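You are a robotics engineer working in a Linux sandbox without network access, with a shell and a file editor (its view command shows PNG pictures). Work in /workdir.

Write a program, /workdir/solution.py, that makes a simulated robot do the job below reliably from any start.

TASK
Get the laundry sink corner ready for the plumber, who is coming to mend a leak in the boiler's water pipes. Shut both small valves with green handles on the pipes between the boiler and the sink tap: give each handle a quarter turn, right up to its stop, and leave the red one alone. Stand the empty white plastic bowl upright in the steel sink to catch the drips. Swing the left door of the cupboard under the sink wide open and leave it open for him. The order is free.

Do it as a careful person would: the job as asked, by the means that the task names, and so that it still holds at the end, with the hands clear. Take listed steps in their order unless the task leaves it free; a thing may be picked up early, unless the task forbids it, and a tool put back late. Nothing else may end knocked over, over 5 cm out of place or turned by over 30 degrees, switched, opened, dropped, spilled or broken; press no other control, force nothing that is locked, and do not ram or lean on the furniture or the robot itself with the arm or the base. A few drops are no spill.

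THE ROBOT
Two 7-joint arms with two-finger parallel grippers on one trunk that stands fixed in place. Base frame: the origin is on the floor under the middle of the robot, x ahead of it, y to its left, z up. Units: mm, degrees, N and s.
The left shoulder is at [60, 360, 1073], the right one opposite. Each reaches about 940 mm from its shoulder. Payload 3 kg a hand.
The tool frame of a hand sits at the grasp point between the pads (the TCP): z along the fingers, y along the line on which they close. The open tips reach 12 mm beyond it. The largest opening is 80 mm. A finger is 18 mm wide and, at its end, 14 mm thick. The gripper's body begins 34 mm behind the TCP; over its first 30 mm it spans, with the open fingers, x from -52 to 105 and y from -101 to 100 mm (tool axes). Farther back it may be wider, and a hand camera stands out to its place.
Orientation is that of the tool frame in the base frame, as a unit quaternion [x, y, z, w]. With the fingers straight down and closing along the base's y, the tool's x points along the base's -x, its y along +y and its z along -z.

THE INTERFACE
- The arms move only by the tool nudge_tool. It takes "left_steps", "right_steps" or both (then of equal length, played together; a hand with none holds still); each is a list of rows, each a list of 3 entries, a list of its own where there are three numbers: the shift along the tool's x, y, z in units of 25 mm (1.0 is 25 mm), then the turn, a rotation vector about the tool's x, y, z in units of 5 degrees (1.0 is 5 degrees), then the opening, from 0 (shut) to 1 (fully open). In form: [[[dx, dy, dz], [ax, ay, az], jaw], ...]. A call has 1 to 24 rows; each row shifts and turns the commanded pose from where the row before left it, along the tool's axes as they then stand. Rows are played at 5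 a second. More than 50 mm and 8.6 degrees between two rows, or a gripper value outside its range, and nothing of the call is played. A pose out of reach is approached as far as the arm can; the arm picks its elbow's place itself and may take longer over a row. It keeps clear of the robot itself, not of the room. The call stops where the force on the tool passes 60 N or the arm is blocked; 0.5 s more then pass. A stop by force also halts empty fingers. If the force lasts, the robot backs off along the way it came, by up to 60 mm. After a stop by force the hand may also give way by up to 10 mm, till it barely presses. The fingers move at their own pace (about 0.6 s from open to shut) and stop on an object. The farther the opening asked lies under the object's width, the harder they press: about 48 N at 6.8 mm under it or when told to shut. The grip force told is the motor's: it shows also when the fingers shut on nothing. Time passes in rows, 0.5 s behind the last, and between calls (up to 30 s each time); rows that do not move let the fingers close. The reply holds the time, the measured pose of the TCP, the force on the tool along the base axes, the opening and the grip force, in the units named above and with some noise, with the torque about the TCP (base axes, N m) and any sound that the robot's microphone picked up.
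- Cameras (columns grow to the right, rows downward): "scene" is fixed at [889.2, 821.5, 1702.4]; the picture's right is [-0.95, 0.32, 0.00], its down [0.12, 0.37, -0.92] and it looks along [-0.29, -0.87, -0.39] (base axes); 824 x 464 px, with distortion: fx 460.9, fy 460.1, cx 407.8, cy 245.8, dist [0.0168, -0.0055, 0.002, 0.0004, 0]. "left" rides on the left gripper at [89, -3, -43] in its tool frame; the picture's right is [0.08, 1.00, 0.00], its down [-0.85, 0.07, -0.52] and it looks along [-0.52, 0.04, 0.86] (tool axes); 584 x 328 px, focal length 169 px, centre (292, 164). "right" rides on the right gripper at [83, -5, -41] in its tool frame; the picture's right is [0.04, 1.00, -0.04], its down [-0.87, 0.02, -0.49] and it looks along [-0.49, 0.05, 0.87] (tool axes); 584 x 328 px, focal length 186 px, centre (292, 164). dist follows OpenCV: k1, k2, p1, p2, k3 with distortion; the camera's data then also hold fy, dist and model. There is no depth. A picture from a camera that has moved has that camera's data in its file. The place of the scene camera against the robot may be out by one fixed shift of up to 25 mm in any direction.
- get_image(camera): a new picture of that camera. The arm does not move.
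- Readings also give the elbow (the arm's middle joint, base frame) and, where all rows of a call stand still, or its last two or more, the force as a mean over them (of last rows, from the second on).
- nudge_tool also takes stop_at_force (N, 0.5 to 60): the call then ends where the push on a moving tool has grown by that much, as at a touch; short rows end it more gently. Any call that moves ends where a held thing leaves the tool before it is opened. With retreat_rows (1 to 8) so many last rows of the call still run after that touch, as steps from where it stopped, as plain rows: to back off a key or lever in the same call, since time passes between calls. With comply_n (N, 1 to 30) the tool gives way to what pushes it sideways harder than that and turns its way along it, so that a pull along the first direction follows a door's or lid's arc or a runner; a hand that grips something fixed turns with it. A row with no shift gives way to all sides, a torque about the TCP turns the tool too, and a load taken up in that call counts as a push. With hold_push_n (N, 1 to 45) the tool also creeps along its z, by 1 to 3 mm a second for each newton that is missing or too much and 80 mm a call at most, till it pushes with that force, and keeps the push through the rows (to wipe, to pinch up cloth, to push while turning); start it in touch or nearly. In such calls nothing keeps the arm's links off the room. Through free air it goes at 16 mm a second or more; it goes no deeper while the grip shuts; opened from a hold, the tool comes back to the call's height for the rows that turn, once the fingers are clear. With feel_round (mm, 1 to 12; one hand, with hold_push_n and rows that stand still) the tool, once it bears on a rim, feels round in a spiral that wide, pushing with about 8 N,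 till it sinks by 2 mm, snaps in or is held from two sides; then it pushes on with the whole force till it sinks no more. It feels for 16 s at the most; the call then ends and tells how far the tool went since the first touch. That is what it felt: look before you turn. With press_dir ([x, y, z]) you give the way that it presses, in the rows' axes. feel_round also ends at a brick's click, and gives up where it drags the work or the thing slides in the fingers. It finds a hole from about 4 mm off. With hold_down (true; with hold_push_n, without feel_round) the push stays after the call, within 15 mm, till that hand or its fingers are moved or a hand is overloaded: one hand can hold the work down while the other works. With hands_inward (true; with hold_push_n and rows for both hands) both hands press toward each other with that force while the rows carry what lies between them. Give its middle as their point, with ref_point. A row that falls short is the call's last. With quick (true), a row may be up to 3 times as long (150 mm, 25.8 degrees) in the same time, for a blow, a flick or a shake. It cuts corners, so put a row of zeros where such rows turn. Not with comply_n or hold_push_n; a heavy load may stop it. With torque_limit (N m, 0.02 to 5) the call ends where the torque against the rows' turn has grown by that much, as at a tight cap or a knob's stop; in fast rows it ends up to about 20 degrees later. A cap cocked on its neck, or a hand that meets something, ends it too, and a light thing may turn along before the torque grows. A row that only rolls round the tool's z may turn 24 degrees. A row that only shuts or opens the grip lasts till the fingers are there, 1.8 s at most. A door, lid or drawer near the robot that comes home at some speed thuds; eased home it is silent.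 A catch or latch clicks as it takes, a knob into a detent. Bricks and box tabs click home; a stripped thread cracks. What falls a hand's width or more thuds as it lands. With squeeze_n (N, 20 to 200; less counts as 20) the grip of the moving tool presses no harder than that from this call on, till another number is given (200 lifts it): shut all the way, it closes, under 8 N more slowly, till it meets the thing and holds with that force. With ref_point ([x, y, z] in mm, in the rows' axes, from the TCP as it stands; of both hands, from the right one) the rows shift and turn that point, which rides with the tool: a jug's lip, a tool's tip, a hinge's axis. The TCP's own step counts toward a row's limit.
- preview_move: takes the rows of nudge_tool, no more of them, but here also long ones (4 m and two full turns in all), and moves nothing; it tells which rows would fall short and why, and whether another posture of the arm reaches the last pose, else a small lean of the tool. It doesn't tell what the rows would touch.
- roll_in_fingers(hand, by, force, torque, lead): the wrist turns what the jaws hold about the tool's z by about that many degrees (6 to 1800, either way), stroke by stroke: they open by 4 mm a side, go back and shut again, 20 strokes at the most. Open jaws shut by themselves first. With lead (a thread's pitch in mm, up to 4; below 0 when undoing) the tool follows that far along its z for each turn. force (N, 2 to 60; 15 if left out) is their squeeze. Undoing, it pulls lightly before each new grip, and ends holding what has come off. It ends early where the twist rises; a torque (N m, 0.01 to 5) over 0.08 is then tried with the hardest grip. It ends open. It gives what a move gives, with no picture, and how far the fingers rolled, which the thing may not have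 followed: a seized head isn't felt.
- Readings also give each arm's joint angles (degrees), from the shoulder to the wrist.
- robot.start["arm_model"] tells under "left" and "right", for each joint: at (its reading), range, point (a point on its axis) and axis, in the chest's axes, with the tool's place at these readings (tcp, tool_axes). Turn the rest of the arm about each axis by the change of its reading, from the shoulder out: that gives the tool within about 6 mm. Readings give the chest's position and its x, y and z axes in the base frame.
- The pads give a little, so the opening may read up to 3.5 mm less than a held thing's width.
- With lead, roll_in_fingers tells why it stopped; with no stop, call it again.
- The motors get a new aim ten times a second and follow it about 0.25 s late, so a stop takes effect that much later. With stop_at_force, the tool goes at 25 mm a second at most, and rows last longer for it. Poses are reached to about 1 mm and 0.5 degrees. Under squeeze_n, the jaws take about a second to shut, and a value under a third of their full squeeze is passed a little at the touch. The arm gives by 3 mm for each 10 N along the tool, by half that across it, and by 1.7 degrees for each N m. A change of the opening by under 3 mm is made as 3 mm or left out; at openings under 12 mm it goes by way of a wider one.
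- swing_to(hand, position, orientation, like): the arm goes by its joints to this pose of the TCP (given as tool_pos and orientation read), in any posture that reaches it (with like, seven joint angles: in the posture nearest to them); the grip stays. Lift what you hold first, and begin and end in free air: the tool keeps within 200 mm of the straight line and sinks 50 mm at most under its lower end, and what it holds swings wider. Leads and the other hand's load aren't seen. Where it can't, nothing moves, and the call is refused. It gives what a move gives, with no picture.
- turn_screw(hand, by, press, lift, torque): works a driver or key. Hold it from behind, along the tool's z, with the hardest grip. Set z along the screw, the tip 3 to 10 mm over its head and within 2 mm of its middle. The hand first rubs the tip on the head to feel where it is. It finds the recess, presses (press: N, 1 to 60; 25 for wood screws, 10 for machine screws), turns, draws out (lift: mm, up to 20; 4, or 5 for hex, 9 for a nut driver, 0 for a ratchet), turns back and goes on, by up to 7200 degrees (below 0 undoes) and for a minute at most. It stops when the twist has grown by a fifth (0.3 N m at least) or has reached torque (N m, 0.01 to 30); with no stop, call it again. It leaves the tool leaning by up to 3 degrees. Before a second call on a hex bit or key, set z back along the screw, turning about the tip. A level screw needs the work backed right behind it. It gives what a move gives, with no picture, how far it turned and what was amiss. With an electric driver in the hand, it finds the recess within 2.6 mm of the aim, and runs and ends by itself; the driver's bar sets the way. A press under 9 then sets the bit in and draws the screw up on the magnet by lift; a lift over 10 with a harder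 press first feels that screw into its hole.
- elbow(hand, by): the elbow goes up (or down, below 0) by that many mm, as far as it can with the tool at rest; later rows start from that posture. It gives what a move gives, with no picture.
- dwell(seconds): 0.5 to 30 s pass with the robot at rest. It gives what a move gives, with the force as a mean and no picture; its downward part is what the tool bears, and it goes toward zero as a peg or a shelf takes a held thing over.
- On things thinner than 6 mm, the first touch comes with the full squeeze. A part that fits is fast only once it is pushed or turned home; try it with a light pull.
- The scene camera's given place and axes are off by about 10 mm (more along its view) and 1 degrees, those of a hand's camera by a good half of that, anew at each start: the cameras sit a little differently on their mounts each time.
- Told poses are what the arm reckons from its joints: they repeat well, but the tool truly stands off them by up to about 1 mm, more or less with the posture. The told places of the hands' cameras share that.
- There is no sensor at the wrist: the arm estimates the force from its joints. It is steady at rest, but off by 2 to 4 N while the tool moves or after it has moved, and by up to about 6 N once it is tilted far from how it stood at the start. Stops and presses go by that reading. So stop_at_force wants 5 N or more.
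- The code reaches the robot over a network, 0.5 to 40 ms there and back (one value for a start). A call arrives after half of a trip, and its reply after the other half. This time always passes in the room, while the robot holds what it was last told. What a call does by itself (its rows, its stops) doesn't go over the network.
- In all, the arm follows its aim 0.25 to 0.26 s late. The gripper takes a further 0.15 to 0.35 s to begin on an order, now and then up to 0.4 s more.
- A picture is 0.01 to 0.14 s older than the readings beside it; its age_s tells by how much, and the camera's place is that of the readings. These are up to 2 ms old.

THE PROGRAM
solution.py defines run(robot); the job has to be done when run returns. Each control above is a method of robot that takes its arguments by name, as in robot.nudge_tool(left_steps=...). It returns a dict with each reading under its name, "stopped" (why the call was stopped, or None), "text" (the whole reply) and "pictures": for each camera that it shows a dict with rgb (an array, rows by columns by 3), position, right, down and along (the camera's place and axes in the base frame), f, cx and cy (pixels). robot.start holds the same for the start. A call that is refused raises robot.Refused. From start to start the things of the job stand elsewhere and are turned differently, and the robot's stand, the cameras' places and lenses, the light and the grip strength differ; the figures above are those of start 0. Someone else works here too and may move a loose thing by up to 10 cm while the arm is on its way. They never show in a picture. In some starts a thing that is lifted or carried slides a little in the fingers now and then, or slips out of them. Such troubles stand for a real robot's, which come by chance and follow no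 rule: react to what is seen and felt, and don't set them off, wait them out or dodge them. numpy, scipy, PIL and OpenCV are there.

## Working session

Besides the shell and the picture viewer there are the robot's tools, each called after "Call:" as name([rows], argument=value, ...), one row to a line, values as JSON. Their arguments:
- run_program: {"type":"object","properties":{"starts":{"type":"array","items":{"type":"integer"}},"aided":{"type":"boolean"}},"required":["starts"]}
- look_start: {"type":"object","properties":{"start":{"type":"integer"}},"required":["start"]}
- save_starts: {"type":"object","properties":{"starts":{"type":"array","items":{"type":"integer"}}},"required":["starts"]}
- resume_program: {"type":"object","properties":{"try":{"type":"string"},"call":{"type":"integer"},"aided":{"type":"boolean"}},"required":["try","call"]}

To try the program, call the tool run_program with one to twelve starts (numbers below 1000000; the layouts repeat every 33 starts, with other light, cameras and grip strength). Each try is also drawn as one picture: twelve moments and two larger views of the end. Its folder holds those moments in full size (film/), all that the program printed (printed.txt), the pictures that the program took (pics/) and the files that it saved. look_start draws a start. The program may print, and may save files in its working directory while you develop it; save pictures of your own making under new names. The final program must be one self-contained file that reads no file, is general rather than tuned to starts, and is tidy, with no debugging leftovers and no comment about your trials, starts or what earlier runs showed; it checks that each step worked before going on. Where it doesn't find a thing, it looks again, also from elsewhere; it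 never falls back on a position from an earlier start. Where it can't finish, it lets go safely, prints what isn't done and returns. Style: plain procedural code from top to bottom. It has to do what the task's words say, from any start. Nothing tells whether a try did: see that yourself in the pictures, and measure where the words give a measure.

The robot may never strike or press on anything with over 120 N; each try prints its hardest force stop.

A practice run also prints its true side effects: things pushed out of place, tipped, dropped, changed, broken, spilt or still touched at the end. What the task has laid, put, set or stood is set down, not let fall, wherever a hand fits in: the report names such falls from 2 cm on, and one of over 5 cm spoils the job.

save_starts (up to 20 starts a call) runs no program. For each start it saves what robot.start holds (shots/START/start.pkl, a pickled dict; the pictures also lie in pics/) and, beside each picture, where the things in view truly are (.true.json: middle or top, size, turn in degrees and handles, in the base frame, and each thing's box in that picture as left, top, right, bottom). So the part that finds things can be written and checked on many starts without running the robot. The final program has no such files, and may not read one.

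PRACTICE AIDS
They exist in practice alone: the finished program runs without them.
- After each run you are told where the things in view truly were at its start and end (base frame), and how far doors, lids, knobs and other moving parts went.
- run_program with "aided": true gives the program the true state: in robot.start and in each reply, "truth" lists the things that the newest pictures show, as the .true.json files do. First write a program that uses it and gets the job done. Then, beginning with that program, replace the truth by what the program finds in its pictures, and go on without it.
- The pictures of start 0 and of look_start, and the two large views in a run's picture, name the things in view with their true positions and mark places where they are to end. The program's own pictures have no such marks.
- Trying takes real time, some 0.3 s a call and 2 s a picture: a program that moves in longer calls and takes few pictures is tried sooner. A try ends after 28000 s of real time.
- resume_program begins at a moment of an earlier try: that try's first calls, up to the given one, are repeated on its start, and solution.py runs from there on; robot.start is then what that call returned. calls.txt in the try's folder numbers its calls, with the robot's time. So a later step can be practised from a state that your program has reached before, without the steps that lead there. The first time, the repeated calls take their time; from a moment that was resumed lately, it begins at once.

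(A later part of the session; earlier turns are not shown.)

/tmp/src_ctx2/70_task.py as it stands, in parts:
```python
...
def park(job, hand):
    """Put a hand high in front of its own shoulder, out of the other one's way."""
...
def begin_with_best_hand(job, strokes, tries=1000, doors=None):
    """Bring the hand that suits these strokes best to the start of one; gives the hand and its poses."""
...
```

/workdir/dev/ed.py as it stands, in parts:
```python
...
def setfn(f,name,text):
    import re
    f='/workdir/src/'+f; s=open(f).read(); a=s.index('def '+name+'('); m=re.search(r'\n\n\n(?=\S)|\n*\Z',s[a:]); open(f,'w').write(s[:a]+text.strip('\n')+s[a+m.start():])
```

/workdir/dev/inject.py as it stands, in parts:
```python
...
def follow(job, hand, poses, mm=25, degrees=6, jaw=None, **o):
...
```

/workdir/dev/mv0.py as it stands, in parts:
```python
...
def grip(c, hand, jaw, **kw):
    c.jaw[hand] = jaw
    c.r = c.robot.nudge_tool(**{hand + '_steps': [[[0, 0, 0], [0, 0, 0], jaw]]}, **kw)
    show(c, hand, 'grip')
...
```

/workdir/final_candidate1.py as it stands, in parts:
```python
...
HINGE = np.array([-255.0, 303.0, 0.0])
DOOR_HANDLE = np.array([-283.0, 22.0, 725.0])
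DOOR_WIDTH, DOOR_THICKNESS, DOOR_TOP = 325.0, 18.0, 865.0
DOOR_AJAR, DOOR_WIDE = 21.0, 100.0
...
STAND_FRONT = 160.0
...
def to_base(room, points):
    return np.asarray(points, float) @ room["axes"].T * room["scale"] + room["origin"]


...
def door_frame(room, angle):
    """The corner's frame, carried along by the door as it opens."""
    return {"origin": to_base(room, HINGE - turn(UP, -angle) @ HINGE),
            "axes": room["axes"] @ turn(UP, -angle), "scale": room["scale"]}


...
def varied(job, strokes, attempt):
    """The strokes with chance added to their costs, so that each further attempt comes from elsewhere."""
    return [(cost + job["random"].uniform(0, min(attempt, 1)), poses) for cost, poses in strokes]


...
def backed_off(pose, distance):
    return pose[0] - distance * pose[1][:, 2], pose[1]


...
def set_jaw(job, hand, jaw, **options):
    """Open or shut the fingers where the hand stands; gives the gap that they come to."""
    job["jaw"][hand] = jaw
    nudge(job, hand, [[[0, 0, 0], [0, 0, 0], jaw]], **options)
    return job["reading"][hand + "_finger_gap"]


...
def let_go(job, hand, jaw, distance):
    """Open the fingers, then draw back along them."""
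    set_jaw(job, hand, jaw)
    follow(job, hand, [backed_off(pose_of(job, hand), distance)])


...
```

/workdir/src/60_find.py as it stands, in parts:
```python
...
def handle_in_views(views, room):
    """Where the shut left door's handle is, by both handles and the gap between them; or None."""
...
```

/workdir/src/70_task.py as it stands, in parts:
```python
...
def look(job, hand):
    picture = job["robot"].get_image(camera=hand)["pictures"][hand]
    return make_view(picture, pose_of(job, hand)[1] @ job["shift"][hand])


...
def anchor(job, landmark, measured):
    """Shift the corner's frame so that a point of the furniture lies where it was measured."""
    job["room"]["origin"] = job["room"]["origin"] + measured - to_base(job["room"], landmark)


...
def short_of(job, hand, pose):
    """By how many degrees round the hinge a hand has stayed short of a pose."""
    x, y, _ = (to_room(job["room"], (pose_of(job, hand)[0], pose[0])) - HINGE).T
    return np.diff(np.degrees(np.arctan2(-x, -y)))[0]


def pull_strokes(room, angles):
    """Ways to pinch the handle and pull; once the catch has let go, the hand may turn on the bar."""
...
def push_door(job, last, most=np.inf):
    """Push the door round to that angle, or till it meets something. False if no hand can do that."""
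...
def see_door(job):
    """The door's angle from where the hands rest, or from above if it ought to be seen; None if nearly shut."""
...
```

```bash
cd /workdir && cat src/10_head.py src/20_geom.py src/30_plan.py
```

```text
"""Make the laundry sink corner ready for the plumber.

The sink is found by its outline in a hand camera. That gives the corner's frame: origin on
the floor under the drain, x towards the back wall, y to the left, z up, times a measured
scale. The valves, the bowl and the door handle are then each measured from close by.
The valves come first, because the boiler goes on filling for as long as both are open.
Units are mm and degrees; a pose is a pair of a position and a rotation matrix.
"""
import itertools

import cv2
import numpy as np
from scipy.ndimage import maximum_filter1d
from scipy.spatial.transform import Rotation

HANDS = ("right", "left")
OTHER = {"left": "right", "right": "left"}
X, Y, UP = np.eye(3)

# The make of the furniture, in the corner's frame.
SINK_TOP, SINK_FLOOR, DRAIN, WORKTOP = 895.0, 739.0, 735.0, 899.0
VALVES = {"filling valve": {"at": (176, -53, 1349), "axis": (0.8, -0.6, 0), "length": 46, "swivel": 0},
          "cold inlet valve": {"at": (162, -118, 1384), "axis": (1, 0, 0), "length": 33, "swivel": -7}}
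HINGE = np.array([-255.0, 303.0, 0.0])
DOOR_HANDLE = np.array([-283.0, 22.0, 725.0])
DOOR_WIDTH, DOOR_THICKNESS, DOOR_TOP = 325.0, 18.0, 865.0
DOOR_AJAR, DOOR_WIDE = 21.0, 100.0
BOWL_RADIUS, BOWL_HEIGHT, BOWL_FLARE = 90.0, 65.0, 11.0

# Obstacles as blocks (two corners) and rods (two ends and a radius; below 0 where the cord gives).
ROOM_BLOCKS = [((-255, -520, 0), (375, 312, 735)),      # cupboard up to the sink's floor
               ((-255, -520, 735), (-162, 312, 895)),   # the four walls of the sink
               ((162, -520, 735), (375, 312, 895)),
               ((-255, -520, 735), (375, -236, 895)),
               ((-255, 236, 735), (375, 312, 895)),
               ((-275, -520, 868), (-200, 312, 895)),   # its front board
               ((-288, -78, 660), (-255, -66, 795)),    # handle of the right door
               ((-275, 312, 0), (375, 1600, 899)),      # worktop
               ((-310, 325, 0), (0, 1600, 850)),        # washing machine, its dial and its door
               ((-340, 440, 700), (0, 1600, 850)),
               ((-370, 400, 0), (0, 1600, 660)),
               ((-50, 340, 899), (375, 1600, 1300)),    # bottles and pots
               ((245, -520, 895), (600, 1600, 2600)),   # back wall with its taps and pipes
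               ((-3000, -900, 0), (600, -505, 2600)),   # side wall
               ((115, -520, 0), (375, -365, 2600)),     # pillar
               ((0, -520, 1080), (115, -440, 2600)),    # sockets
               ((-340, -520, 1550), (-240, -400, 2600)),  # can on the side wall
               ((0, -280, 1660), (375, 200, 2600))]     # boiler
ROOM_RODS = [((207, -88, 1230), (207, -88, 1660), 18), ((212, -125, 1384), (212, -191, 1384), 18),
             ((210, -80, 1224), (108, -76, 1131), 25), ((208, -186, 1220), (208, -186, 1050), 40),
             ((158, -72, 1700), (192, -18, 1442), 12), ((192, -18, 1442), (216, 39, 1391), 10),
             ((64, -424, 1296), (110, -280, 1280), 12), ((119, -255, 1310), (120, -228, 1394), -5),
             ((120, -228, 1394), (156, -205, 1436), -5), ((156, -205, 1436), (191, -74, 1457), -5),
             ((114, -228, 1388), (118, -224, 1396), 5)]
DOOR_BLOCKS = [((-255, -22, 100), (-237, 303, 865)), ((-286, 17, 695), (-255, 27, 745))]
BASE = {"origin": np.zeros(3), "axes": np.eye(3), "scale": 1.0}
STAND_FRONT = 160.0
ROBOT_BLOCKS = [((-400, -490, 0), (STAND_FRONT, 490, 740)), ((-220, -50, 0), (-110, 50, 1500)),
                ((-270, -90, 1460), (0, 90, 1610))]

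# Balls round an arm: at a joint, so far along one joint's axis, so far along another's, radius.
ARM_BALLS = np.array([(1, 1, -270, 2, 0, 103), (1, 1, -150, 2, 0, 80), (1, 1, 0, 2, 70, 65), (1, 1, 0, 2, -70, 65),
                      (1, 3, 120, 2, 0, 80), (1, 3, 230, 2, 0, 70),
                      (4, 3, 0, 4, 55, 62), (4, 3, 0, 4, -55, 62),
                      (5, 5, -290, 6, 0, 68), (5, 5, -210, 6, 10, 65), (5, 5, -110, 6, 70, 45),
                      (5, 5, 0, 6, 75, 58), (5, 5, 0, 6, 0, 56)], float)
FIXED_BALLS = 4
HAND_BALLS = np.array([(0, 0, -220, 56), (0, 0, -150, 50), (0, 55, -125, 36), (0, -55, -125, 36),
                       (0, 25, -68, 36), (0, -25, -68, 36), (0, 70, -72, 35), (0, -70, -72, 35),
                       (0, 84, -52, 23), (0, -84, -52, 23), (-34, 0, -55, 25), (55, 0, -85, 24),
                       (98, 0, -60, 22)], float)
FINGER_BALLS = np.array([(0, -8, -8, 22), (0, 8, -8, 22)], float)
NOTHING = np.zeros((0, 4))
PAD_TWIST = 14.0  # how far the pads twist on a wing before they press it firmly against its stop


# ---------------------------------------------------------------- geometry

def unit(v):
    v = np.asarray(v, float)
    return v / (np.linalg.norm(v, axis=-1, keepdims=True) + 1e-12)


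def turn(axis, degrees):
    return Rotation.from_rotvec(unit(axis) * np.radians(degrees)).as_matrix()


def axes_from(z, x):
    """The tool axes with the fingers along z and the camera's side as near to x as can be."""
    z = unit(z)
    x = unit(x - z * np.dot(x, z))
    return np.column_stack([x, np.cross(z, x), z])


def rotation_vectors(matrices):
    return Rotation.from_matrix(matrices).as_rotvec()


def to_base(room, points):
    return np.asarray(points, float) @ room["axes"].T * room["scale"] + room["origin"]


def to_room(room, points):
    return (np.asarray(points, float) - room["origin"]) @ room["axes"] / room["scale"]


def grid(*values):
    return np.array(list(itertools.product(*values)), float)


# ---------------------------------------------------------------- the arms and what is in their way

def make_arm(start, hand):
    model, chest = start["arm_model"][hand], np.array(start["chest axes"])
    points = np.vstack([model["point"], model["tcp"]]) @ chest + start["chest position"]
    axes = unit(model["axis"]) @ chest
    low, high = np.array(model["range"]).T
    return {"at": np.array(model["at"]), "low": low, "high": high, "axes": axes, "shoulder": points[0],
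            "links": np.diff(points, axis=0), "tool": (np.array(model["tool_axes"]) @ chest).T,
            "cross": np.array([np.cross(np.eye(3), axis) for axis in axes]),
            "side": 1 if hand == "right" else -1}


def chain(arm, joints):
    """For many postures: a point on each joint's axis, these axes, the TCP and the tool axes."""
    angles = np.radians(np.reshape(joints, (-1, 7)) - arm["at"])[..., None, None]
    turns = np.eye(3) + np.sin(angles) * arm["cross"] + (1 - np.cos(angles)) * (arm["cross"] @ arm["cross"])
    for j in range(1, 7):
        turns[:, j] = turns[:, j - 1] @ turns[:, j]
    links = np.einsum("njab,jb->nja", turns, arm["links"])
    ends = arm["shoulder"] + np.cumsum(links, axis=1)
    return ends - links, np.einsum("njab,jb->nja", turns, arm["axes"]), ends[:, 6], turns[:, 6] @ arm["tool"]


def solve(arm, joints, positions, tools, rounds):
    """Postures near these for many poses; also which were reached, and how far from singular."""
    for _ in range(rounds):
        points, axes, tcp, tool = chain(arm, joints)
        error = np.hstack([(positions - tcp) / 300, rotation_vectors(tools @ tool.transpose(0, 2, 1))])
        rates = np.concatenate([np.cross(axes, tcp[:, None] - points) / 300, axes], axis=2)
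        square = rates.transpose(0, 2, 1) @ rates
        step = np.degrees(rates @ np.linalg.solve(square + 0.003 * np.eye(6), error[..., None]))[..., 0]
        step *= 25 / np.maximum(25, np.abs(step).max(1, keepdims=True))
        joints = np.clip(joints + step, arm["low"], arm["high"])
    return joints, np.linalg.norm(error, axis=1) < 0.004, np.sqrt(np.abs(np.linalg.eigvalsh(square)[:, 0]))


def arm_balls(arm, joints, in_hand):
    """Centres and radii of balls that cover the arm, the hand and what is given in tool axes."""
    points, axes, tcp, tool = chain(arm, joints)
    joint, first, second = ARM_BALLS[:, [0, 1, 3]].astype(int).T - 1
    offsets = axes[:, first] * ARM_BALLS[:, 2:3] + axes[:, second] * ARM_BALLS[:, 4:5]
    on_arm = points[:, joint] + arm["side"] * offsets
    balls = np.vstack([HAND_BALLS, in_hand])
    on_hand = tcp[:, None] + balls[:, :3] @ tool.transpose(0, 2, 1)
    return np.concatenate([on_arm, on_hand], axis=1), np.append(ARM_BALLS[:, 5], balls[:, 3])


def rod(start, end, radius):
    """An obstacle is a box with rounded edges: centre, axes, half sizes and radius."""
    return ((start + end) / 2, axes_from(end - start, (0.6, 0.7, 0.4)),
            np.linalg.norm(end - start) / 2 * UP, radius)


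def block(room, low, high):
    return to_base(room, np.add(low, high) / 2), room["axes"], np.subtract(high, low) / 2 * room["scale"], 0


def door_frame(room, angle):
    """The corner's frame, carried along by the door as it opens."""
    return {"origin": to_base(room, HINGE - turn(UP, -angle) @ HINGE),
            "axes": room["axes"] @ turn(UP, -angle), "scale": room["scale"]}


def obstacles(job, hand, door, bowl):
    """All that a hand's arm has to keep off, with the door at that angle and the bowl, if given."""
    room, other = job["room"], OTHER[hand]
    points, axes, tcp, tool = (part[0] for part in chain(job["arms"][other], joints_of(job, other)))
    things = [block(BASE, low, high) for low, high in ROBOT_BLOCKS]
    things += [rod(points[0] - 300 * UP, points[0], 105), rod(points[0], points[2], 75),
               rod(points[0] - 70 * axes[1], points[0] + 70 * axes[1], 65),
               rod(points[3], points[5], 115), rod(tcp - 220 * tool[:, 2], tcp - 70 * tool[:, 2], 110)]
    if room:
        things += [block(room, low, high) for low, high in ROOM_BLOCKS]
        things += [rod(*to_base(room, (start, end)), radius) for start, end, radius in ROOM_RODS]
        things += [block(door_frame(room, door), low, high) for low, high in DOOR_BLOCKS]
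    if bowl:
        half = BOWL_HEIGHT * room["scale"] / 2
        things.append((bowl["rim"] - half * UP, room["axes"], (bowl["radius"] - half) * (X + Y), half))
    return [np.array(part, np.float32) for part in zip(*things)]


def clearances(arm, joints, things, in_hand):
    """For many postures: the least gap round the arm, and that round the hand."""
    centres, radii = arm_balls(arm, joints, in_hand)
    middles, axes, halves, rounding = things
    flat, outside = centres.reshape(-1, 3).astype(np.float32), 0
    for k in range(3):
        local = flat @ axes[:, :, k].T - (middles * axes[:, :, k]).sum(1)
        outside = outside + np.maximum(np.abs(local) - halves[:, k], 0) ** 2
    gaps = (np.sqrt(outside) - rounding).min(1).reshape(-1, len(radii)) - radii
    trunk, hand = np.nonzero(ARM_BALLS[:, 0] == 1)[0], len(ARM_BALLS)
    own = (np.linalg.norm(centres[:, hand:, None] - centres[:, None, trunk], axis=3) - radii[trunk]).min(2)
    return np.column_stack([gaps[:, FIXED_BALLS:hand].min(1), np.minimum(gaps[:, hand:], own - radii[hand:]).min(1)])


def plan_strokes(job, hand, strokes, tries=1000, doors=None):
    """Rank the ways to run strokes, each a cost and a list of poses, best first.

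    A way is a cost, a stroke's number and the posture to begin it in. It costs more the nearer
    the arm comes to obstacles, joint limits and singular postures, and the farther off it begins.
    Where the strokes move the door, doors gives its angle at each pose.
    """
    arm, now = job["arms"][hand], joints_of(job, hand)
    positions = np.array([[pose[0] for pose in poses] for _, poses in strokes])
    tools = np.array([[pose[1] for pose in poses] for _, poses in strokes])
    in_reach = np.linalg.norm(positions - 207 * tools[..., 2] - arm["shoulder"], axis=2).max(1) < 805
    which = np.nonzero(in_reach)[0].repeat(1 + tries // max(1, in_reach.sum()))
    joints = job["random"].uniform(arm["low"], arm["high"], (len(which), 7))
    joints += (now - joints) * job["random"].uniform(0, 1, (len(which), 1))
    margins, first = np.ones((len(which), 4)), None
    for k in range(positions.shape[1]):
        if not len(which):
            return []
        joints, reached, freedom = solve(arm, joints, positions[which, k], tools[which, k], 6 if k else 18)
        first = first if k else joints
        things = obstacles(job, hand, doors[k] if doors else job["door"], None)
        slack = np.minimum(joints - arm["low"], arm["high"] - joints).min(1)
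        margins = np.minimum(margins, np.column_stack([reached * slack / 20, (freedom - 0.06) / 0.14,
                                                       clearances(arm, joints, things, NOTHING) / (35, 15)]))
        good = margins.min(1) > 0
        which, joints, first, margins = which[good], joints[good], first[good], margins[good]
    costs = np.array([cost for cost, _ in strokes])[which] + ((1 - margins) ** 2).sum(1)
    costs += np.linalg.norm(first - now, axis=1) / 500
    return [(costs[n], which[n], first[n]) for n in np.argsort(costs)]


def varied(job, strokes, attempt):
    """The strokes with chance added to their costs, so that each further attempt comes from elsewhere."""
    return [(cost + job["random"].uniform(0, min(attempt, 1)), poses) for cost, poses in strokes]


def plan_route(job, hand, goal):
    """Postures that lead to goal on free straight lines in joint space, or None.

    Random trees grow from both ends till they meet. Near an end that is itself close to
    something, and when the search drags on, a smaller gap will do.
    """
    arm, random, things = job["arms"][hand], job["random"], obstacles(job, hand, job["door"], job["bowl"])
    fingers = FINGER_BALLS + np.outer((-1, 1), (0, job["reading"][hand + "_finger_gap"] / 2, 0, 0))
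    ends = np.array([joints_of(job, hand), goal])
    at_ends = clearances(arm, ends, things, fingers).min(1)

    def free(starts, stops, wanted):
        postures = np.linspace(starts, stops, int(np.abs(stops - starts).max() / 2) + 2)
        from_ends = np.abs(postures[:, :, None] - ends).max(3)
        needed = np.minimum(wanted, (at_ends - 3 + 0.3 * from_ends).min(2))
        return (clearances(arm, postures, things, fingers).min(1).reshape(needed.shape) > needed).all(0)

    if free(ends[:1], ends[1:], 25)[0]:
        return [goal]
    trees = [[[ends[0]]], [[ends[1]]]]
    for attempt in range(300):
        own, other, wanted = trees[attempt % 2], trees[1 - attempt % 2], max(12, 25 - attempt / 8)
        paths = [own[n] for n in random.integers(len(own), size=12)]
        tips, far_tips = np.array([path[-1] for path in paths]), np.array([path[-1] for path in other])
        steps = ((far_tips[0] - tips) / 2 + random.normal(0, 30, tips.shape)) * random.uniform(0.1, 1, (12, 1))
        grown = np.clip(tips + steps, arm["low"] + 5, arm["high"] - 5)
        for n in np.nonzero(free(tips, grown, wanted))[0]:
            own.append(paths[n] + [grown[n]])
            nearest = np.linalg.norm(far_tips - grown[n], axis=1).argmin()
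            if free(grown[n:n + 1], far_tips[nearest], wanted)[0]:
                path, route = np.array(own[-1] + other[nearest][::-1])[::1 - 2 * (attempt % 2)], []
                while len(path) > 1:
                    path = path[max(np.nonzero(free(path[0], path, wanted))[0].max(initial=0), 1):]
                    route.append(path[0])
                return route
    return None
```

```bash
cd /workdir && cat src/40_move.py; cat dev/trace.py; cat tr.sh st.sh mk.sh; cat dev/ed.py
```

```text
# ---------------------------------------------------------------- moves

def pose_of(job, hand):
    reading = job["reading"]
    return (np.array(reading[hand + "_tool_pos"]),
            Rotation.from_quat(reading[hand + "_orientation"]).as_matrix())


def joints_of(job, hand):
    return np.array(job["reading"][hand + "_joint angles"], float)


def backed_off(pose, distance):
    return pose[0] - distance * pose[1][:, 2], pose[1]


def is_at(job, hand, pose):
    position, axes = pose_of(job, hand)
    return np.linalg.norm(position - pose[0]) < 8 and np.linalg.norm(rotation_vectors(axes.T @ pose[1])) < 0.07


def nudge(job, hand, rows, **options):
    try:
        job["reading"] = job["robot"].nudge_tool(**{hand + "_steps": rows}, **options)
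    except job["robot"].Refused:
        return False
    return not job["reading"]["stopped"]


def follow(job, hand, poses, mm=25, degrees=6, jaw=None, **options):
    """Move the tool through poses on straight lines, at most so far a row. True if it arrived."""
    if jaw is not None:
        job["jaw"][hand] = jaw
    (position, axes), rows, passed = pose_of(job, hand), [], []
    for goal, goal_axes in poses:
        shift, rotation = goal - position, np.degrees(rotation_vectors(axes.T @ goal_axes))
        count = int(max(np.linalg.norm(shift) / mm, np.linalg.norm(rotation) / degrees)) + 1
        for _ in range(count):
            rows.append([(shift @ axes / count / 25).tolist(), (rotation / count / 5).tolist(), job["jaw"][hand]])
            position = position + shift / count
            axes = axes @ turn(rotation, np.linalg.norm(rotation) / count)
            passed.append((position, axes))
    return all(nudge(job, hand, rows[first:first + 24], **options) and is_at(job, hand, passed[:first + 24][-1])
               for first in range(0, len(rows), 24))


def set_jaw(job, hand, jaw, **options):
    """Open or shut the fingers where the hand stands; gives the gap that they come to."""
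    job["jaw"][hand] = jaw
    nudge(job, hand, [[[0, 0, 0], [0, 0, 0], jaw]], **options)
    return job["reading"][hand + "_finger_gap"]


def roll(job, hand, angle, **options):
    position, axes = pose_of(job, hand)
    return follow(job, hand, [(position, axes @ turn(UP, angle))], **options)


def let_go(job, hand, jaw, distance):
    """Open the fingers, then draw back along them."""
    set_jaw(job, hand, jaw)
    follow(job, hand, [backed_off(pose_of(job, hand), distance)])


def swing(job, hand, goal):
    """Go to a posture in swings short enough to stay on the line in joint space."""
    stride = 24
    for _ in range(30):
        now = joints_of(job, hand)
        count = np.ceil(np.abs(goal - now).max() / stride)
        posture = now + (goal - now) / max(1, count)
        _, _, tcp, tool = chain(job["arms"][hand], posture)
        try:
            job["reading"] = job["robot"].swing_to(hand=hand, position=tcp[0].tolist(), like=posture.tolist(),
                                                   orientation=Rotation.from_matrix(tool[0]).as_quat().tolist())
        except job["robot"].Refused:
            stride /= 2
            if stride < 5:
                return False
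            continue
        if job["reading"]["stopped"] or np.abs(joints_of(job, hand) - posture).max() > 15:
            return False
        if count <= 1:
            return True
    return False


def glide(job, hand, route):
    """Take the tool along a route in quick rows; the arm then picks its elbow itself."""
    postures = [np.linspace(start, end, int(np.abs(end - start).max() / 9) + 2)[1:]
                for start, end in zip([joints_of(job, hand)] + route, route)]
    _, _, tcp, tool = chain(job["arms"][hand], np.vstack(postures))
    return follow(job, hand, zip(tcp, tool), mm=75, degrees=20, quick=True)


def go_to(job, hand, posture, hurry):
    """Take the shortest of a few routes to a posture. True if the arm got there."""
    routes = list(itertools.takewhile(bool, (plan_route(job, hand, posture) for _ in range(4))))
    if not routes:
        return False
    route = min(routes, key=lambda r: np.linalg.norm(np.diff([joints_of(job, hand)] + r, axis=0), axis=1).sum())
    return glide(job, hand, route) if hurry else all(swing(job, hand, goal) for goal in route)


def begin_stroke(job, hand, ways, hurry=False):
    """Bring the arm to the start of the best of these ways that it can get to; gives its stroke's number."""
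    for _ in range(7):
        if not ways:
            break
        _, number, posture = ways[0]
        if any(go_to(job, hand, posture, hurry) for _ in range(2)):
            return number
        ways = [way for way in ways if np.abs(way[2] - posture)[:6].max() > 20]
    return None


def begin_with_best_hand(job, strokes, tries=1000, doors=None, most=np.inf):
    """Bring the best hand to the start of one of these strokes, at no cost over most; gives hand and number."""
    ways = {hand: [way for way in plan_strokes(job, hand, strokes, tries, doors) if way[0] < most] for hand in HANDS}
    for hand in sorted((hand for hand in HANDS if ways[hand]), key=lambda hand: ways[hand][0][0]):
        number = begin_stroke(job, hand, ways[hand])
        if number is not None:
            return hand, number
        park(job)
    return None, None


def park(job):
    """Put each hand high in front of its own shoulder, its camera facing the cupboard."""
    for hand in HANDS:
        shoulder = job["arms"][hand]["shoulder"]
        rest = shoulder + (250, np.sign(shoulder[1]) * 50, 300)
        if np.linalg.norm(pose_of(job, hand)[0] - rest) > 20:
            facing = axes_from(-UP, rest - to_base(job["room"], HINGE))
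            strokes = [(abs(aside) / 100, [(rest, turn(UP, aside) @ facing)]) for aside in (-30, 0, 30)]
            begin_stroke(job, hand, plan_strokes(job, hand, strokes))




# ---- development only: trace of all calls into a file
import json as _json, time as _time
_LOG = []; _REC = []; _T = {}; _S = [0]
def _log(*a): _LOG.append(' '.join(str(x) for x in a))
def _state(r):
    for t in r.get('truth', []): _T[t['name']] = t
    return [t['now'] if 'now' in t else (np.int32(t['centre']).tolist(), t['tilt']) for t in r.get('truth', []) if t['name'][:10] in ('green fill', 'boiler col', 'left laund', 'white plas')] or ''
class _Traced:
    def __init__(self, robot): self._r = robot; self.start = robot.start; self.Refused = robot.Refused; self.n = 0; _state(robot.start)
    def __getattr__(self, name):
        def call(**kw):
            hand = kw.get('hand') or kw.get('camera') or ('left' if 'left_steps' in kw else 'right')
            self.n += 1
            try: r = getattr(self._r, name)(**kw)
            except self.Refused as e:
                self.n -= 1; _log(self.n, name, hand, '!REFUSED', str(e)[:200], np.round(kw.get('like', 0))); raise
            _REC.append((self.n, name, kw, {k: v for k, v in r.items() if k != 'pictures'})); st = _state(r)
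            if name == 'get_image':
                _log(self.n, 'image', hand, st); return r
            q = np.array(r[hand + '_joint angles']); ax = Rotation.from_quat(r[hand + '_orientation']).as_matrix()
            extra = ''
            if name == 'swing_to':
                dq = np.abs(q - kw['like']).max(); extra = 'dq %.0f' % dq + (' !!POSTURE' if dq > 15 else '')
            if name == 'nudge_tool':
                extra = '%d rows %s' % (len(kw[hand + '_steps']), {k: v for k, v in kw.items() if 'steps' not in k})
                first = r['text'].split('\n')[0]
                if 'short' in r['text'] or 'reach' in r['text']: extra += ' !!SHORT ' + first[:260]
            for k in r:
                if 'sound' in k or 'heard' in k: extra += ' SOUND %s' % (r[k],)
            stop = r['stopped'] or ''
            stop = stop and ('STOP ' + stop[11:17] + ' ' + stop.split('): ')[-1][:30] if 'torque grew' in stop or kw.get('stop_at_force') == 6 and 'changed by' in stop else '!!STOP ' + stop[:130])
            _log(self.n, name[:5], hand, 't', r['time'], 'q', np.round(q).astype(int), 'F', np.int32(r[hand + '_force']), 'Tz %.2f' % (np.array(r[hand + '_wrist_torque']) @ ax[:, 2]),
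                 'gap', r[hand + '_finger_gap'], extra, st, stop)
            return r
        return call
def _wrap(name, show):
    f = globals()[name]
    def g(*a, **k):
        t = _time.process_time(); out = f(*a, **k); dt = _time.process_time() - t
        try: txt = show(a, out)
        except Exception as e: txt = 'sup %.2f' % _S[0]
        if txt: _log('  >', name, txt, 'cpu %.2f' % dt)
        return out
    globals()[name] = g
_J = {}
def _err(p, q): return np.round((np.array(p) - q) @ _J['job']['room']['axes'], 1)
_wrap('plan_strokes', lambda a, o: '%s strokes %d ways %d best %s' % (a[1], len(a[2]), len(o), o and ('%.2f' % o[0][0], int(o[0][1]), 'cost %.2f' % a[2][o[0][1]][0], 'move %.0f' % np.abs(o[0][2] - joints_of(a[0], a[1])).max(), o[0][2].round().astype(int).tolist())))
_wrap('plan_route', lambda a, o: len(o) if o else '!!NONE')
_wrap('fit_outline', lambda a, o: _S.__setitem__(0, o[1]))
_wrap('camera_shift', lambda a, o: _J.__setitem__('job', a[0]))
_wrap('sink_in_view', lambda a, o: 'sup %.2f err %s' % (o[1], np.round((to_base(o[0], (0, 0, 735)) - _T['sink']['top']) @ o[0]['axes'])))
_wrap('sight_valve', lambda a, o: 'turned %d' % o[2] if o else '!!NOT SEEN')
_wrap('meeting_point', lambda a, o: 'err %s' % min((_err(o, _T[n]['handles'][0]) for n in _T if 'valve' in n), key=np.linalg.norm))
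_wrap('bowl_in_view', lambda a, o: 'sup %.2f ' % _S[0] + ('err %s r %.1f' % (_err(o['rim'], [*_T['white plastic bowl']['centre'][:2], _T['white plastic bowl']['foot_top_z'][1]]), o['radius'] / a[1]['scale']) if o else '!!NO BOWL %.2f' % _S[0]))
_wrap('handle_in_views', lambda a, o: 'sup %.2f ' % _S[0] + ('err %s prior %s' % (_err(o, _T['left laundry sink door']['handles'][0]), _err(to_base(a[1], DOOR_HANDLE), _T['left laundry sink door']['handles'][0])) if o is not None else '!!NO HANDLE'))
_M = []; _wrap('maximum_filter1d', lambda a, o: _M.append(o))
_wrap('door_in_views', lambda a, o: 'seen %s felt %.1f sup %.2f' % (o and round(o, 1), _J['job']['door'], _M and np.mean(_M[-2:], 0).max() or 0))
_wrap('look', lambda a, o: _J.setdefault('rooms', []).append(a[0]['room'] and {k: np.array(v).tolist() for k, v in a[0]['room'].items()}))
_run = run
def run(robot):
    try: _run(_Traced(robot))
    finally:
        open('trace.txt', 'w').write('\n'.join(_LOG) + '\n')
        if type(robot).__name__ != 'Fake':
            _json.dump(({k: v for k, v in robot.start.items() if k != 'pictures'}, _REC), open('rec.txt', 'w'), default=str)
            _json.dump({h: v.tolist() for h, v in _J['job']['shift'].items()}, open('shift.txt', 'w')); _json.dump(_J['rooms'], open('rooms.txt', 'w'))
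        for l in [l for l in _LOG if '!!' in l][:4]: print(l[:8], l[l.index('!!'):][:160])
#!/bin/sh
# compact trace
grep -v "plan_route [0-9]" $1/trace.txt | awk '/ swing | image /&&!/!!|STOP/{next} /strokes (3|64) /{next} {print}' | sed -E 's/ +/ /g; s/\[ /[/g; s/stop_at_force/saf/; s/, /,/g; s/ rows \{\}/r/; s/nudge //; s/plan_strokes //; s/ cpu 0\.[0-2].//; '"s/'//g" | sed -E "s/\(\[[^)]*\),//" | cut -c1-${2:-190}
#!/bin/bash
for d in runs/$1_*; do echo "${d##*start} t1 $(grep torque_limit $d/trace.txt | head -1 | awk '{print $5}') tq $(grep -c torque_limit $d/trace.txt) B $(grep bowl_in $d/trace.txt | awk '{printf "%s ",$4}')S $(grep sink_in $d/trace.txt | awk '{printf "%s ",$4}')H $(grep handle_in $d/trace.txt | awk '{printf "%s ",$4}')ref $(grep -c REFUSED $d/trace.txt) D $(grep door_in $d/trace.txt | tail -n +2 | awk '{printf "%s/%.0f/%s ",$4,$6,$8}')" | sed 's/\b0\././g; s/None/-/g'; done
#!/bin/sh
# usage: mk.sh [extra dev files...]
cd /workdir && cat src/*.py "$@" > solution.py && python3 -m py_compile solution.py && wc -l solution.py
def sub(f,a,b):
    f='/workdir/src/'+f; s=open(f).read(); assert s.count(a)==1,(f,s.count(a),a[:60]); open(f,'w').write(s.replace(a,b))
def setfn(f,name,text):
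    import re
    f='/workdir/src/'+f; s=open(f).read(); a=s.index('def '+name+'('); m=re.search(r'\n\n\n(?=\S)|\n*\Z',s[a:]); open(f,'w').write(s[:a]+text.strip('\n')+s[a+m.start():])
```

View /workdir/runs/026_start660024/film.png

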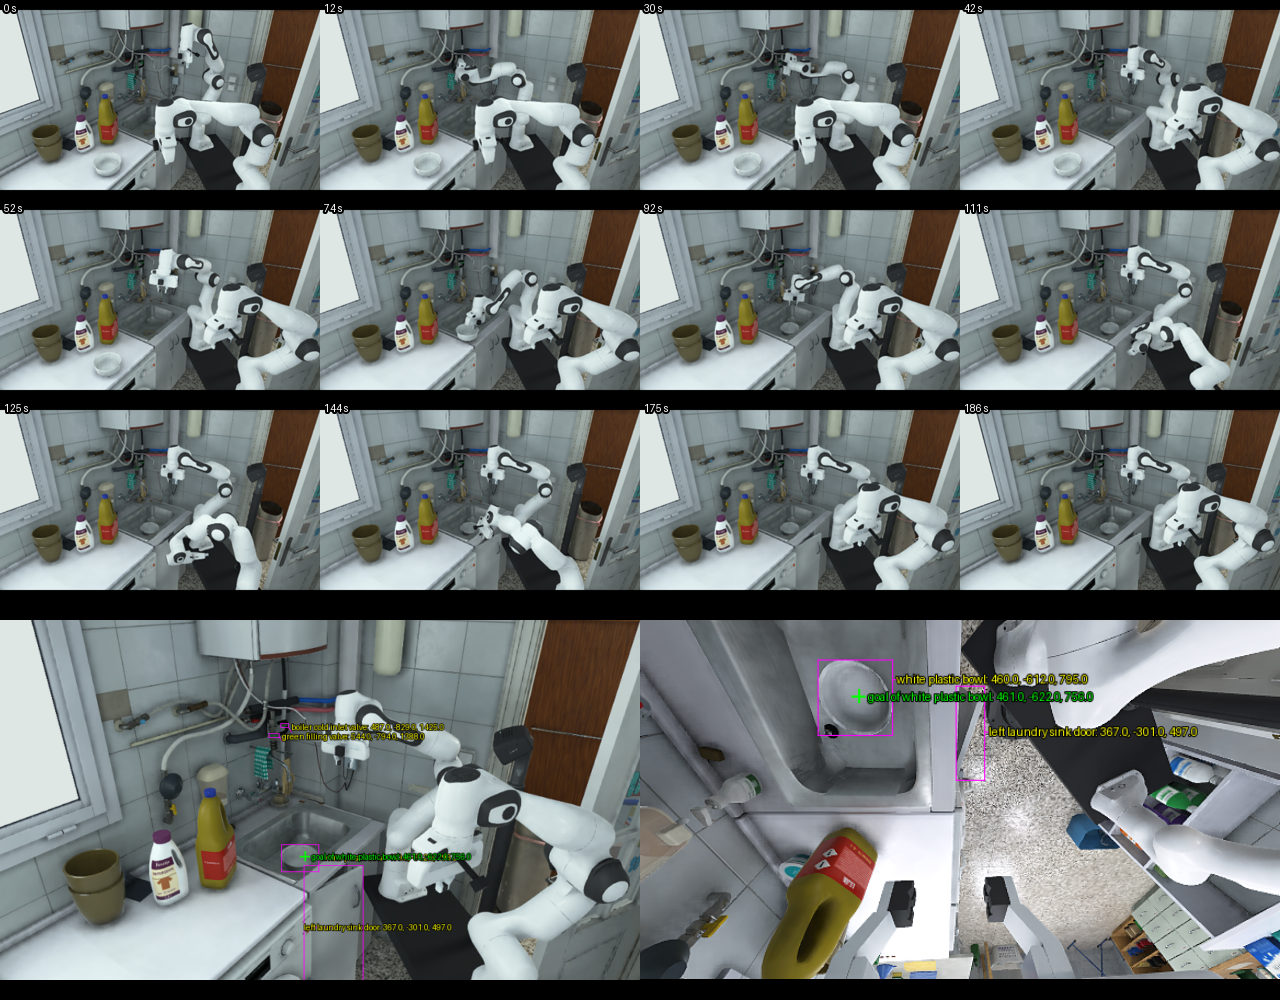

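```bash
cd /workdir && ./mk.sh dev/trace.py
```

```text
1063 solution.py
```

Call:
run_program(starts=[660024])

```text
start 660024: the program ran to its end; ended at 207 s after 135 calls; force stops 0; side effects: none; picture: runs/027_start660024/film.png
truly, at the start (base frame, mm): green filling valve middle [544.0, -794.0, 1388.0], turned to 90.0 degrees (shut 0.0, open 90.0); boiler cold inlet valve middle [487.0, -829.0, 1425.0], turned to 90.0 degrees (shut 0.0, open 90.0); white plastic bowl middle [863.0, -17.0, 958.0], turned 170.0 degrees; sink top [461.0, -622.0, 756.0], turned 133.0 degrees; left laundry sink door middle [395.0, -337.0, 497.0], turned to 0.0 degrees (shut 0.0, open 105.0)
truly, at the end (base frame, mm): green filling valve middle [544.0, -794.0, 1388.0], turned to -0.0 degrees (shut 0.0, open 90.0); boiler cold inlet valve middle [487.0, -829.0, 1425.0], turned to -0.0 degrees (shut 0.0, open 90.0); white plastic bowl middle [458.0, -606.0, 794.0], turned 171.0 degrees; sink top [461.0, -622.0, 756.0], turned 133.0 degrees; left laundry sink door middle [414.0, -82.0, 497.0], turned to 99.9 degrees (shut 0.0, open 105.0)
truly, parts that move: green filling valve turns from 0 (shut) to 90 (open) degrees: 90 at the start, -0 to 90 on the way, -0 at the end; boiler cold inlet valve turns from 0 (shut) to 90 (open) degrees: 90 at the start, -0 to 90 on the way, -0 at the end; left laundry sink door turns from 0 (shut) to 105 (open) degrees: 0 at the start, 0 to 99.9 on the way, 99.9 at the end; heating flow valve turns from 0 (shut) to 90 (open) degrees: 90 at the start, 90 to 90 on the way, 90 at the end; swan neck spout turns from -40 (shut) to 40 (open) degrees: 0 at the start, 0 to 0 on the way, 0 at the end; wall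 soap dispenser lid turns from 0 (shut) to 70 (open) degrees: -0 at the start, -0 to -0 on the way, -0 at the end; hot tap turns from 0 (shut) to 80 (open) degrees: 0 at the start, 0 to 0 on the way, 0 at the end; soap dispenser button slides from 0 (shut) to 11 (open) mm: -0 at the start, -0 to -0 on the way, -0 at the end
83 nudge !!STOP stopped in row 12 (left hand): the held thing left the tool; the commanded pose is now the measured one
```

```bash
cd /workdir && ./tr.sh runs/027_start660024 230 | tail -32; for d in runs/02[045]_*; do grep -l "held thing left" $d/trace.txt; done
```

```text
61 right t 92.2 q [5 -10 -50 149 6 35 -170] F [0 0 -1] Tz -0.11 gap 40.0 6r 
 > bowl_in_view sup 0.66
 > door_in_views seen None felt 0.0 sup 0.12
 > right strokes 160 ways 11 best (2.38,157,cost 1.02,move 165,[-68,-41,125,168,-1,36,102]) cpu 0.99
 > left strokes 160 ways 42 best (2.25,157,cost 1.02,move 152,[72,51,1,90,141,22,-115]) cpu 0.91
 > handle_in_views sup 0.58
79 left t 113.0 q [73 57 1 82 138 21 -111] F [0 -2 3] Tz 0.20 gap 35.9 2 rows {saf: 12} 
 > handle_in_views sup 0.55
81 left t 115.4 q [74 62 1 75 136 18 -109] F [0 -3 2] Tz 0.07 gap 35.9 1 rows {saf: 12} 
82 left t 116.9 q [74 62 0 74 136 18 -109] F [5 -3 2] Tz 0.47 gap 23.8 1 rows {squeeze_n: 20} 
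83 left t 120.0 q [71 53 3 92 117 27 -103] F [1 0 3] Tz 0.10 gap 14.0 19 rows {squeeze_n: 200} !!STOP stopped in row 12 (left hand): the held thing left the tool; the commanded pose is now the measured one
84 left t 120.9 q [71 53 3 92 117 28 -104] F [0 -1 2] Tz -0.08 gap 36.2 1r 
85 left t 121.8 q [69 48 3 99 118 29 -105] F [0 -2 1] Tz 0.00 gap 36.2 2r 
 > door_in_views seen None felt 12.4 sup 0.08
 > right strokes 160 ways 101 best (2.22,153,cost 1.53,move 158,[136,-71,-113,151,-74,115,-190]) cpu 1.02
 > left strokes 160 ways 167 best (2.04,145,cost 0.96,move 147,[64,45,6,107,143,40,-132]) cpu 0.89
102 left t 143.4 q [66 49 6 102 144 38 -131] F [1 -3 4] Tz 0.01 gap 36.2 2 rows {saf: 12} 
103 left t 145.0 q [67 53 6 96 143 36 -130] F [0 -2 2] Tz 0.01 gap 36.2 2 rows {saf: 12} 
104 left t 150.5 q [67 53 6 96 144 36 -130] F [4 0 0] Tz 0.00 gap 15.9 1 rows {squeeze_n: 20} 
105 left t 152.6 q [65 49 6 105 134 42 -129] F [6 0 -1] Tz 0.26 gap 15.1 8 rows {squeeze_n: 200} 
106 left t 153.9 q [65 49 6 105 134 41 -129] F [0 -2 3] Tz 0.13 gap 35.9 1r 
107 left t 154.8 q [62 45 6 111 132 45 -129] F [0 -2 3] Tz 0.15 gap 35.9 2r 
 > door_in_views seen None felt 20.9 sup 0.15
 > right strokes 324 ways 0 best [] cpu 0.92
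 > left strokes 324 ways 257 best (0.49,192,cost 0.17,move 92,[29,49,55,95,-60,45,-80]) cpu 1.02
121 left t 174.6 q [30 48 54 95 -58 44 -81] F [0 -1 1] Tz -0.06 gap 0.0 1r 
122 left t 175.5 q [32 51 52 92 -60 43 -80] F [0 -1 0] Tz -0.02 gap 0.0 2r 
123 left t 178.4 q [35 55 48 89 -62 42 -80] F [1 0 0] Tz -0.07 gap 0.0 12 rows {saf: 10} 
124 left t 192.0 q [-30 54 79 142 -57 39 -160] F [1 0 2] Tz 0.07 gap 0.0 24 rows {saf: 15} 
125 left t 195.9 q [-39 59 82 141 -55 50 -182] F [0 0 1] Tz -0.10 gap 0.0 5 rows {saf: 15} 
126 left t 197.0 q [-46 59 91 140 -49 57 -185] F [0 1 1] Tz -0.00 gap 0.0 3r 
 > door_in_views seen 98.0 felt 99.8 sup 0.66
```

```bash
cd /workdir && for d in runs/02[0457]_* runs/018_*; do s=${d##*start}; echo "$((s%33)) $(grep -A12 'strokes 160' $d/trace.txt | grep 'strokes 160' | sed -E "s/.*(left|right) strokes 160 ways ([0-9]+) best \('?([0-9.]*)'?, ([0-9]+).*/\1 \2 \3 #\4/; s/.*ways 0.*/-/" | tr '\n' ' ') | $(sed -n '/strokes 160/,$p' $d/trace.txt | grep squeeze_n | sed -E 's/.*gap ([0-9.]+) .*/\1/' | tr '\n' ' ') | $(grep door_in $d/trace.txt | tail -n +2 | awk '{printf "%.0f ",$6}')"; done | sort -n
```

```text
0 right 960 0.76 #64 left 482 0.83 #61  | 14.4 13.7  | 21 100 
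1 right 283 1.00 #77 left 105 1.13 #61  | 13.9 12.8  | 21 100 
2 right 1278 0.34 #0 left 691 0.65 #2  | 10.7 10.7  | 21 100 
3 right 302 1.35 #136 left 95 1.49 #121  | 23.0 22.4  | 21 100 
4 right 379 0.90 #77 left 122 1.20 #61  | 13.7 13.0  | 21 100 
5 right 798 0.35 #0 left 446 0.32 #0  | 10.3 10.3  | 21 100 
6 right 170 1.53 #136 left 60 1.44 #153  | 23.2 23.0  | 21 100 
7 right 982 0.52 #32 left 270 0.85 #57  | 11.0 10.7  | 21 100 
9 right 976 0.33 #0 left 551 0.30 #0  | 10.6 10.3  | 21 100 
10 right 164 0.78 #37 left 4 2.95 #121  | 9.7 9.7  | 21 100 
11 right 192 1.29 #101 -  | 17.6 16.8  | 20 37 54 100 
11 right 214 0.69 #37 -  | 9.8 9.5  | 21 38 55 100 
13 right 1032 0.32 #0 left 514 0.30 #0  | 10.3 10.3  | 21 100 
14 right 743 0.67 #45 left 316 0.61 #57  | 10.5 10.5  | 21 100 
15 right 134 0.94 #19 -  | 9.3 9.3  | 21 38 55 100 
15 right 229 0.94 #69 -  | 9.4 9.3  | 21 38 55 100 
16 right 1268 0.38 #32 left 879 0.81 #53  | 10.9 10.9  | 21 100 
17 right 426 0.98 #77 left 187 1.30 #121  | 14.1 14.1  | 21 100 
18 right 200 1.33 #109 left 86 1.69 #121  | 17.5 16.1  | 21 100 
19 right 999 0.71 #45 left 342 0.62 #57  | 10.5 10.2  | 21 100 
20 right 142 0.98 #15 -  | 9.3 9.6  | 21 38 55 100 
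20 right 80 0.88 #19 -  | 9.4 9.2  | 21 38 55 100 
21 right 839 0.88 #77 left 359 0.94 #61  | 14.2 13.5  | 20 100 
22 right 648 0.84 #81 left 203 0.71 #57  | 10.5 10.2  | 21 100 
23 right 1137 0.36 #0 left 666 0.51 #2  | 10.4 10.4  | 21 100 
24 right 11 2.38 #157 left 42 2.25 #157 right 101 2.22 #153 left 167 2.04 #145  | 23.8 14.0 15.9 15.1  | 12 21 100 
24 right 345 1.35 #136 left 117 1.84 #157 right 498 1.29 #136 left 158 1.71 #157  | 23.2 22.0 23.2 22.0  | 9 21 100 
24 right 58 1.86 #145 left 164 1.64 #153  | 19.7 14.4  | 21 100 
25 right 439 0.40 #9 left 280 0.62 #5  | 9.9 9.9  | 21 73 
25 right 561 0.47 #13 left 371 0.61 #5  | 9.9 9.9  | 21 73 
26 right 22 1.47 #145 -  | 22.8 22.2  | 21 38 100 
26 right 33 1.25 #113 -  | 19.1 19.1  | 21 38 100 
26 right 47 1.21 #113 -  | 18.1 17.5  | 21 38 100 
27 right 965 0.46 #32 left 771 0.49 #2  | 10.8 10.8  | 21 100 
28 right 548 1.05 #96 left 341 1.27 #121  | 18.6 18.4  | 21 100 
28 right 905 0.87 #64 left 308 1.38 #121  | 12.8 11.9  | 21 100 
29 right 900 0.31 #0 left 456 0.29 #0  | 10.5 10.5  | 21 100 
30 right 1044 0.56 #37 left 283 0.80 #10  | 10.8 10.5  | 21 100 
31 right 49 1.93 #151 left 29 2.25 #155  | 22.1 18.0  | 21 100 
31 right 61 2.00 #153 left 40 2.00 #153  | 23.1 16.9  | 21 100 
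32 right 761 0.85 #64 left 194 1.24 #121  | 14.0 13.7  | 21 100 
```

```bash
cd /workdir && ls runs/026_start660024/pics | tr '\n' ' ' | cut -c1-1500; echo; ls runs/027_start660024/pics | grep png | tr '\n' ' '; sed -n '/def handle_in_views/,$p' src/60_find.py
```

```text
000_left.json 000_left.png 000_right.json 000_right.png 000_scene.json 000_scene.png 001_right.json 001_right.png 003_right.json 003_right.png 005_right.json 005_right.png 015_right.json 015_right.png 022_right.json 022_right.png 024_right.json 024_right.png 034_right.json 034_right.png 050_right.json 050_right.png 061_right.json 061_right.png 064_right.json 064_right.png 075_right.json 075_right.png 082_right.json 082_right.png 083_left.json 083_left.png 095_left.json 095_left.png 098_left.json 098_left.png 114_right.json 114_right.png 115_left.json 115_left.png 135_right.json 135_right.png 136_left.json 136_left.png 137_right.json 137_right.png 139_left.json 139_left.png 140_right.json 140_right.png 141_left.json 141_left.png 142_right.json 142_right.png 143_left.json 143_left.png 144_right.json 144_right.png 146_left.json 146_left.png 147_right.json 147_right.png 148_left.json 148_left.png 149_right.json 149_right.png 150_left.json 150_left.png 151_right.json 151_right.png 153_left.json 153_left.png 

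000_left.png 000_right.png 000_scene.png 001_right.png 003_right.png 005_right.png 015_right.png 022_right.png 025_right.png 034_right.png 050_right.png 061_right.png 064_right.png 076_right.png 084_right.png 085_left.png 095_left.png 097_left.png 112_right.png 113_left.png 139_right.png 140_left.png 161_right.png 162_left.png def handle_in_views(views, room):
    """Where the shut left door's handle is, by both handles and the gap between them; or None."""
    t, eye = np.linspace(-1, 1, 13)[:, None], to_room(room, views[-1]["position"])
    bow, slope = DOOR_HANDLE + 56 * t * UP + (14 * t ** 2 + 8 * t ** 4) * X, unit(56 * UP + (28 * t + 32 * t ** 3) * X)
    gap, edges = DOOR_HANDLE + 100 * t * UP + (29, -48, 0), []
    for middle, along, half in ((bow, slope, 4.8), (bow - 96.5 * Y, slope, 4.8), (gap, UP, 3.5)):
        across = unit(np.cross(along, middle - eye))
        edges += [np.stack(np.broadcast_arrays(middle + side * half * across, along, side * across))
                  for side in (-1, 1)]
    points, along, brighter = np.concatenate(edges, axis=1)
    span = np.arange(-21, 22, 3)
    offset, support = fit_outline(views, lambda tries: (to_base(room, points + tries[:, None]),
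                                                        along @ room["axes"].T, brighter @ room["axes"].T),
                                  grid(span, span, span), (3, 3, 3), 1.4, doubt=0.0006)
    return to_base(room, DOOR_HANDLE + offset) if support > 0.25 else None


def door_outline(view, room, angle):
    """The left door's top edge and free edge, each on the side that stands out from this view."""
    frame = door_frame(room, angle)
    eye = to_room(frame, view["position"]) - HINGE
    top = DOOR_THICKNESS * (eye[0] < DOOR_THICKNESS / 2)
    free = top if eye[1] < -DOOR_WIDTH else DOOR_THICKNESS - top
    points, along, _ = np.hstack([straight_edge((top, -70, DOOR_TOP), (top, 10 - DOOR_WIDTH, DOOR_TOP), 20),
                                  straight_edge((free, -DOOR_WIDTH, 500), (free, -DOOR_WIDTH, DOOR_TOP), 12)])
    return to_base(frame, HINGE + points), along @ frame["axes"].T, np.zeros_like(along)


def door_in_views(views, room):
    """The left door's angle if each view shows it standing well out from the cupboard's front, else None."""
    angles, support = np.arange(40, 108, 0.5), 1
    for view in views:
        outlines = np.swapaxes([door_outline(view, room, angle) for angle in angles], 0, 1)
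        support = np.minimum(support, maximum_filter1d(edge_support(view, outlines, 1.0).mean(1), 11))
    return angles[support > 0.9 * support.max()].mean() if support.max() > 0.32 else None
```

```bash
cd /workdir && cat > /tmp/e.py <<'EOF'
exec(open('dev/ed.py').read())
setfn('70_task.py','pull_door','''
def pull_door(job, attempt):
    """Pull the door by its handle till fingers fit in behind its top edge. True if the handle stayed in the grip."""
    room, first, views, held = job["room"], max(0, job["door"] - 2), [], False
    last = max(DOOR_AJAR, first + 5)
    angles = [first, first, *np.linspace(first + 5, last, 3), last]
    hand, number = begin_with_best_hand(job, varied(job, pull_strokes(room, angles), attempt), 8000, angles)
    if not hand:
        return False
    for distance in (25, 0):
        if job["door"] < 2:
            views.append(look(job, hand))
            handle = handle_in_views(views, room)
            if handle is None:
                break
            anchor(job, DOOR_HANDLE, handle)
        _, poses = pull_strokes(room, angles)[number]
        if not follow(job, hand, [backed_off(poses[1], distance)], jaw=0.45, stop_at_force=12):
            break
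    else:
        if 6 < set_jaw(job, hand, 0, squeeze_n=20) < 32:
            follow(job, hand, poses[2:-1], mm=6, degrees=2, squeeze_n=200)
            job["door"], held = last - short_of(job, hand, poses[-2]), job["reading"][hand + "_finger_gap"] > 5
        else:
            job["door"] = max(0, first - 3)  # the handle lies beyond the fingertips
    let_go(job, hand, 0.45, 30)
    park(job)
    return held
''')
setfn('70_task.py','open_door','''
def open_door(job):
    """True once the door is seen wide open. Where it meets the robot's own stand, it is left just clear of that."""
    park(job)
    unlatched = False
    for attempt in range(14):
        seen = see_door(job)
        if seen and seen > 85:
            return True
        if (seen and seen > 45 and abs(seen - job["door"]) > 6) or job["door"] > 95:
            job["door"], unlatched = seen or DOOR_AJAR, True
        ajar = unlatched and job["door"] > DOOR_AJAR - min(2 * attempt, 8)
        if not (ajar and (push_door(job, DOOR_WIDE, most=1.2) or push_door(job, min(job["door"] + 17, DOOR_WIDE)))):
            unlatched = pull_door(job, attempt) or unlatched
        free_edge = to_base(door_frame(job["room"], job["door"]), HINGE - DOOR_WIDTH * Y)
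        if 60 < job["door"] < 90 and free_edge[0] < STAND_FRONT + 10:
            push_door(job, np.degrees(np.arcsin(np.sin(np.radians(job["door"])) - 1.3 / DOOR_WIDTH)))
            print(f"The robot's own stand keeps the door from opening past {job['door']:.0f} degrees.")
            return (see_door(job) or 0) > 60
    return False
''')
EOF
python3 /tmp/e.py && ./mk.sh dev/trace.py && cat dev/inject.py | head -40
```

```text
1066 solution.py


# ---- development only: let the bowl go on purpose, once, to try the recovery
_follow = follow; _I = {'done': False}
def follow(job, hand, poses, mm=25, degrees=6, jaw=None, **o):
    if not _I['done'] and mm == 20 and degrees == 4:
        _I['done'] = True; mode = int(round(job['robot'].start['truth'][0]['centre'][2])) and _MODE(job)
        poses = list(poses); _log('INJECT', mode)
        if mode == 0:
            _follow(job, hand, poses[:1], mm, degrees); set_jaw(job, hand, 0.4); p, a = pose_of(job, hand); _follow(job, hand, [(p + 15 * UP, a)]); set_jaw(job, hand, 0)
            return _follow(job, hand, [(p + 15 * UP, a) for p, a in poses[1:]], mm, degrees)
        r = _follow(job, hand, poses, mm, degrees); set_jaw(job, hand, 0.4); set_jaw(job, hand, 0)
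        return r
    return _follow(job, hand, poses, mm, degrees, jaw, **o)
def _MODE(job): return 0 if job['room']['scale'] > 1.04 else 1
```

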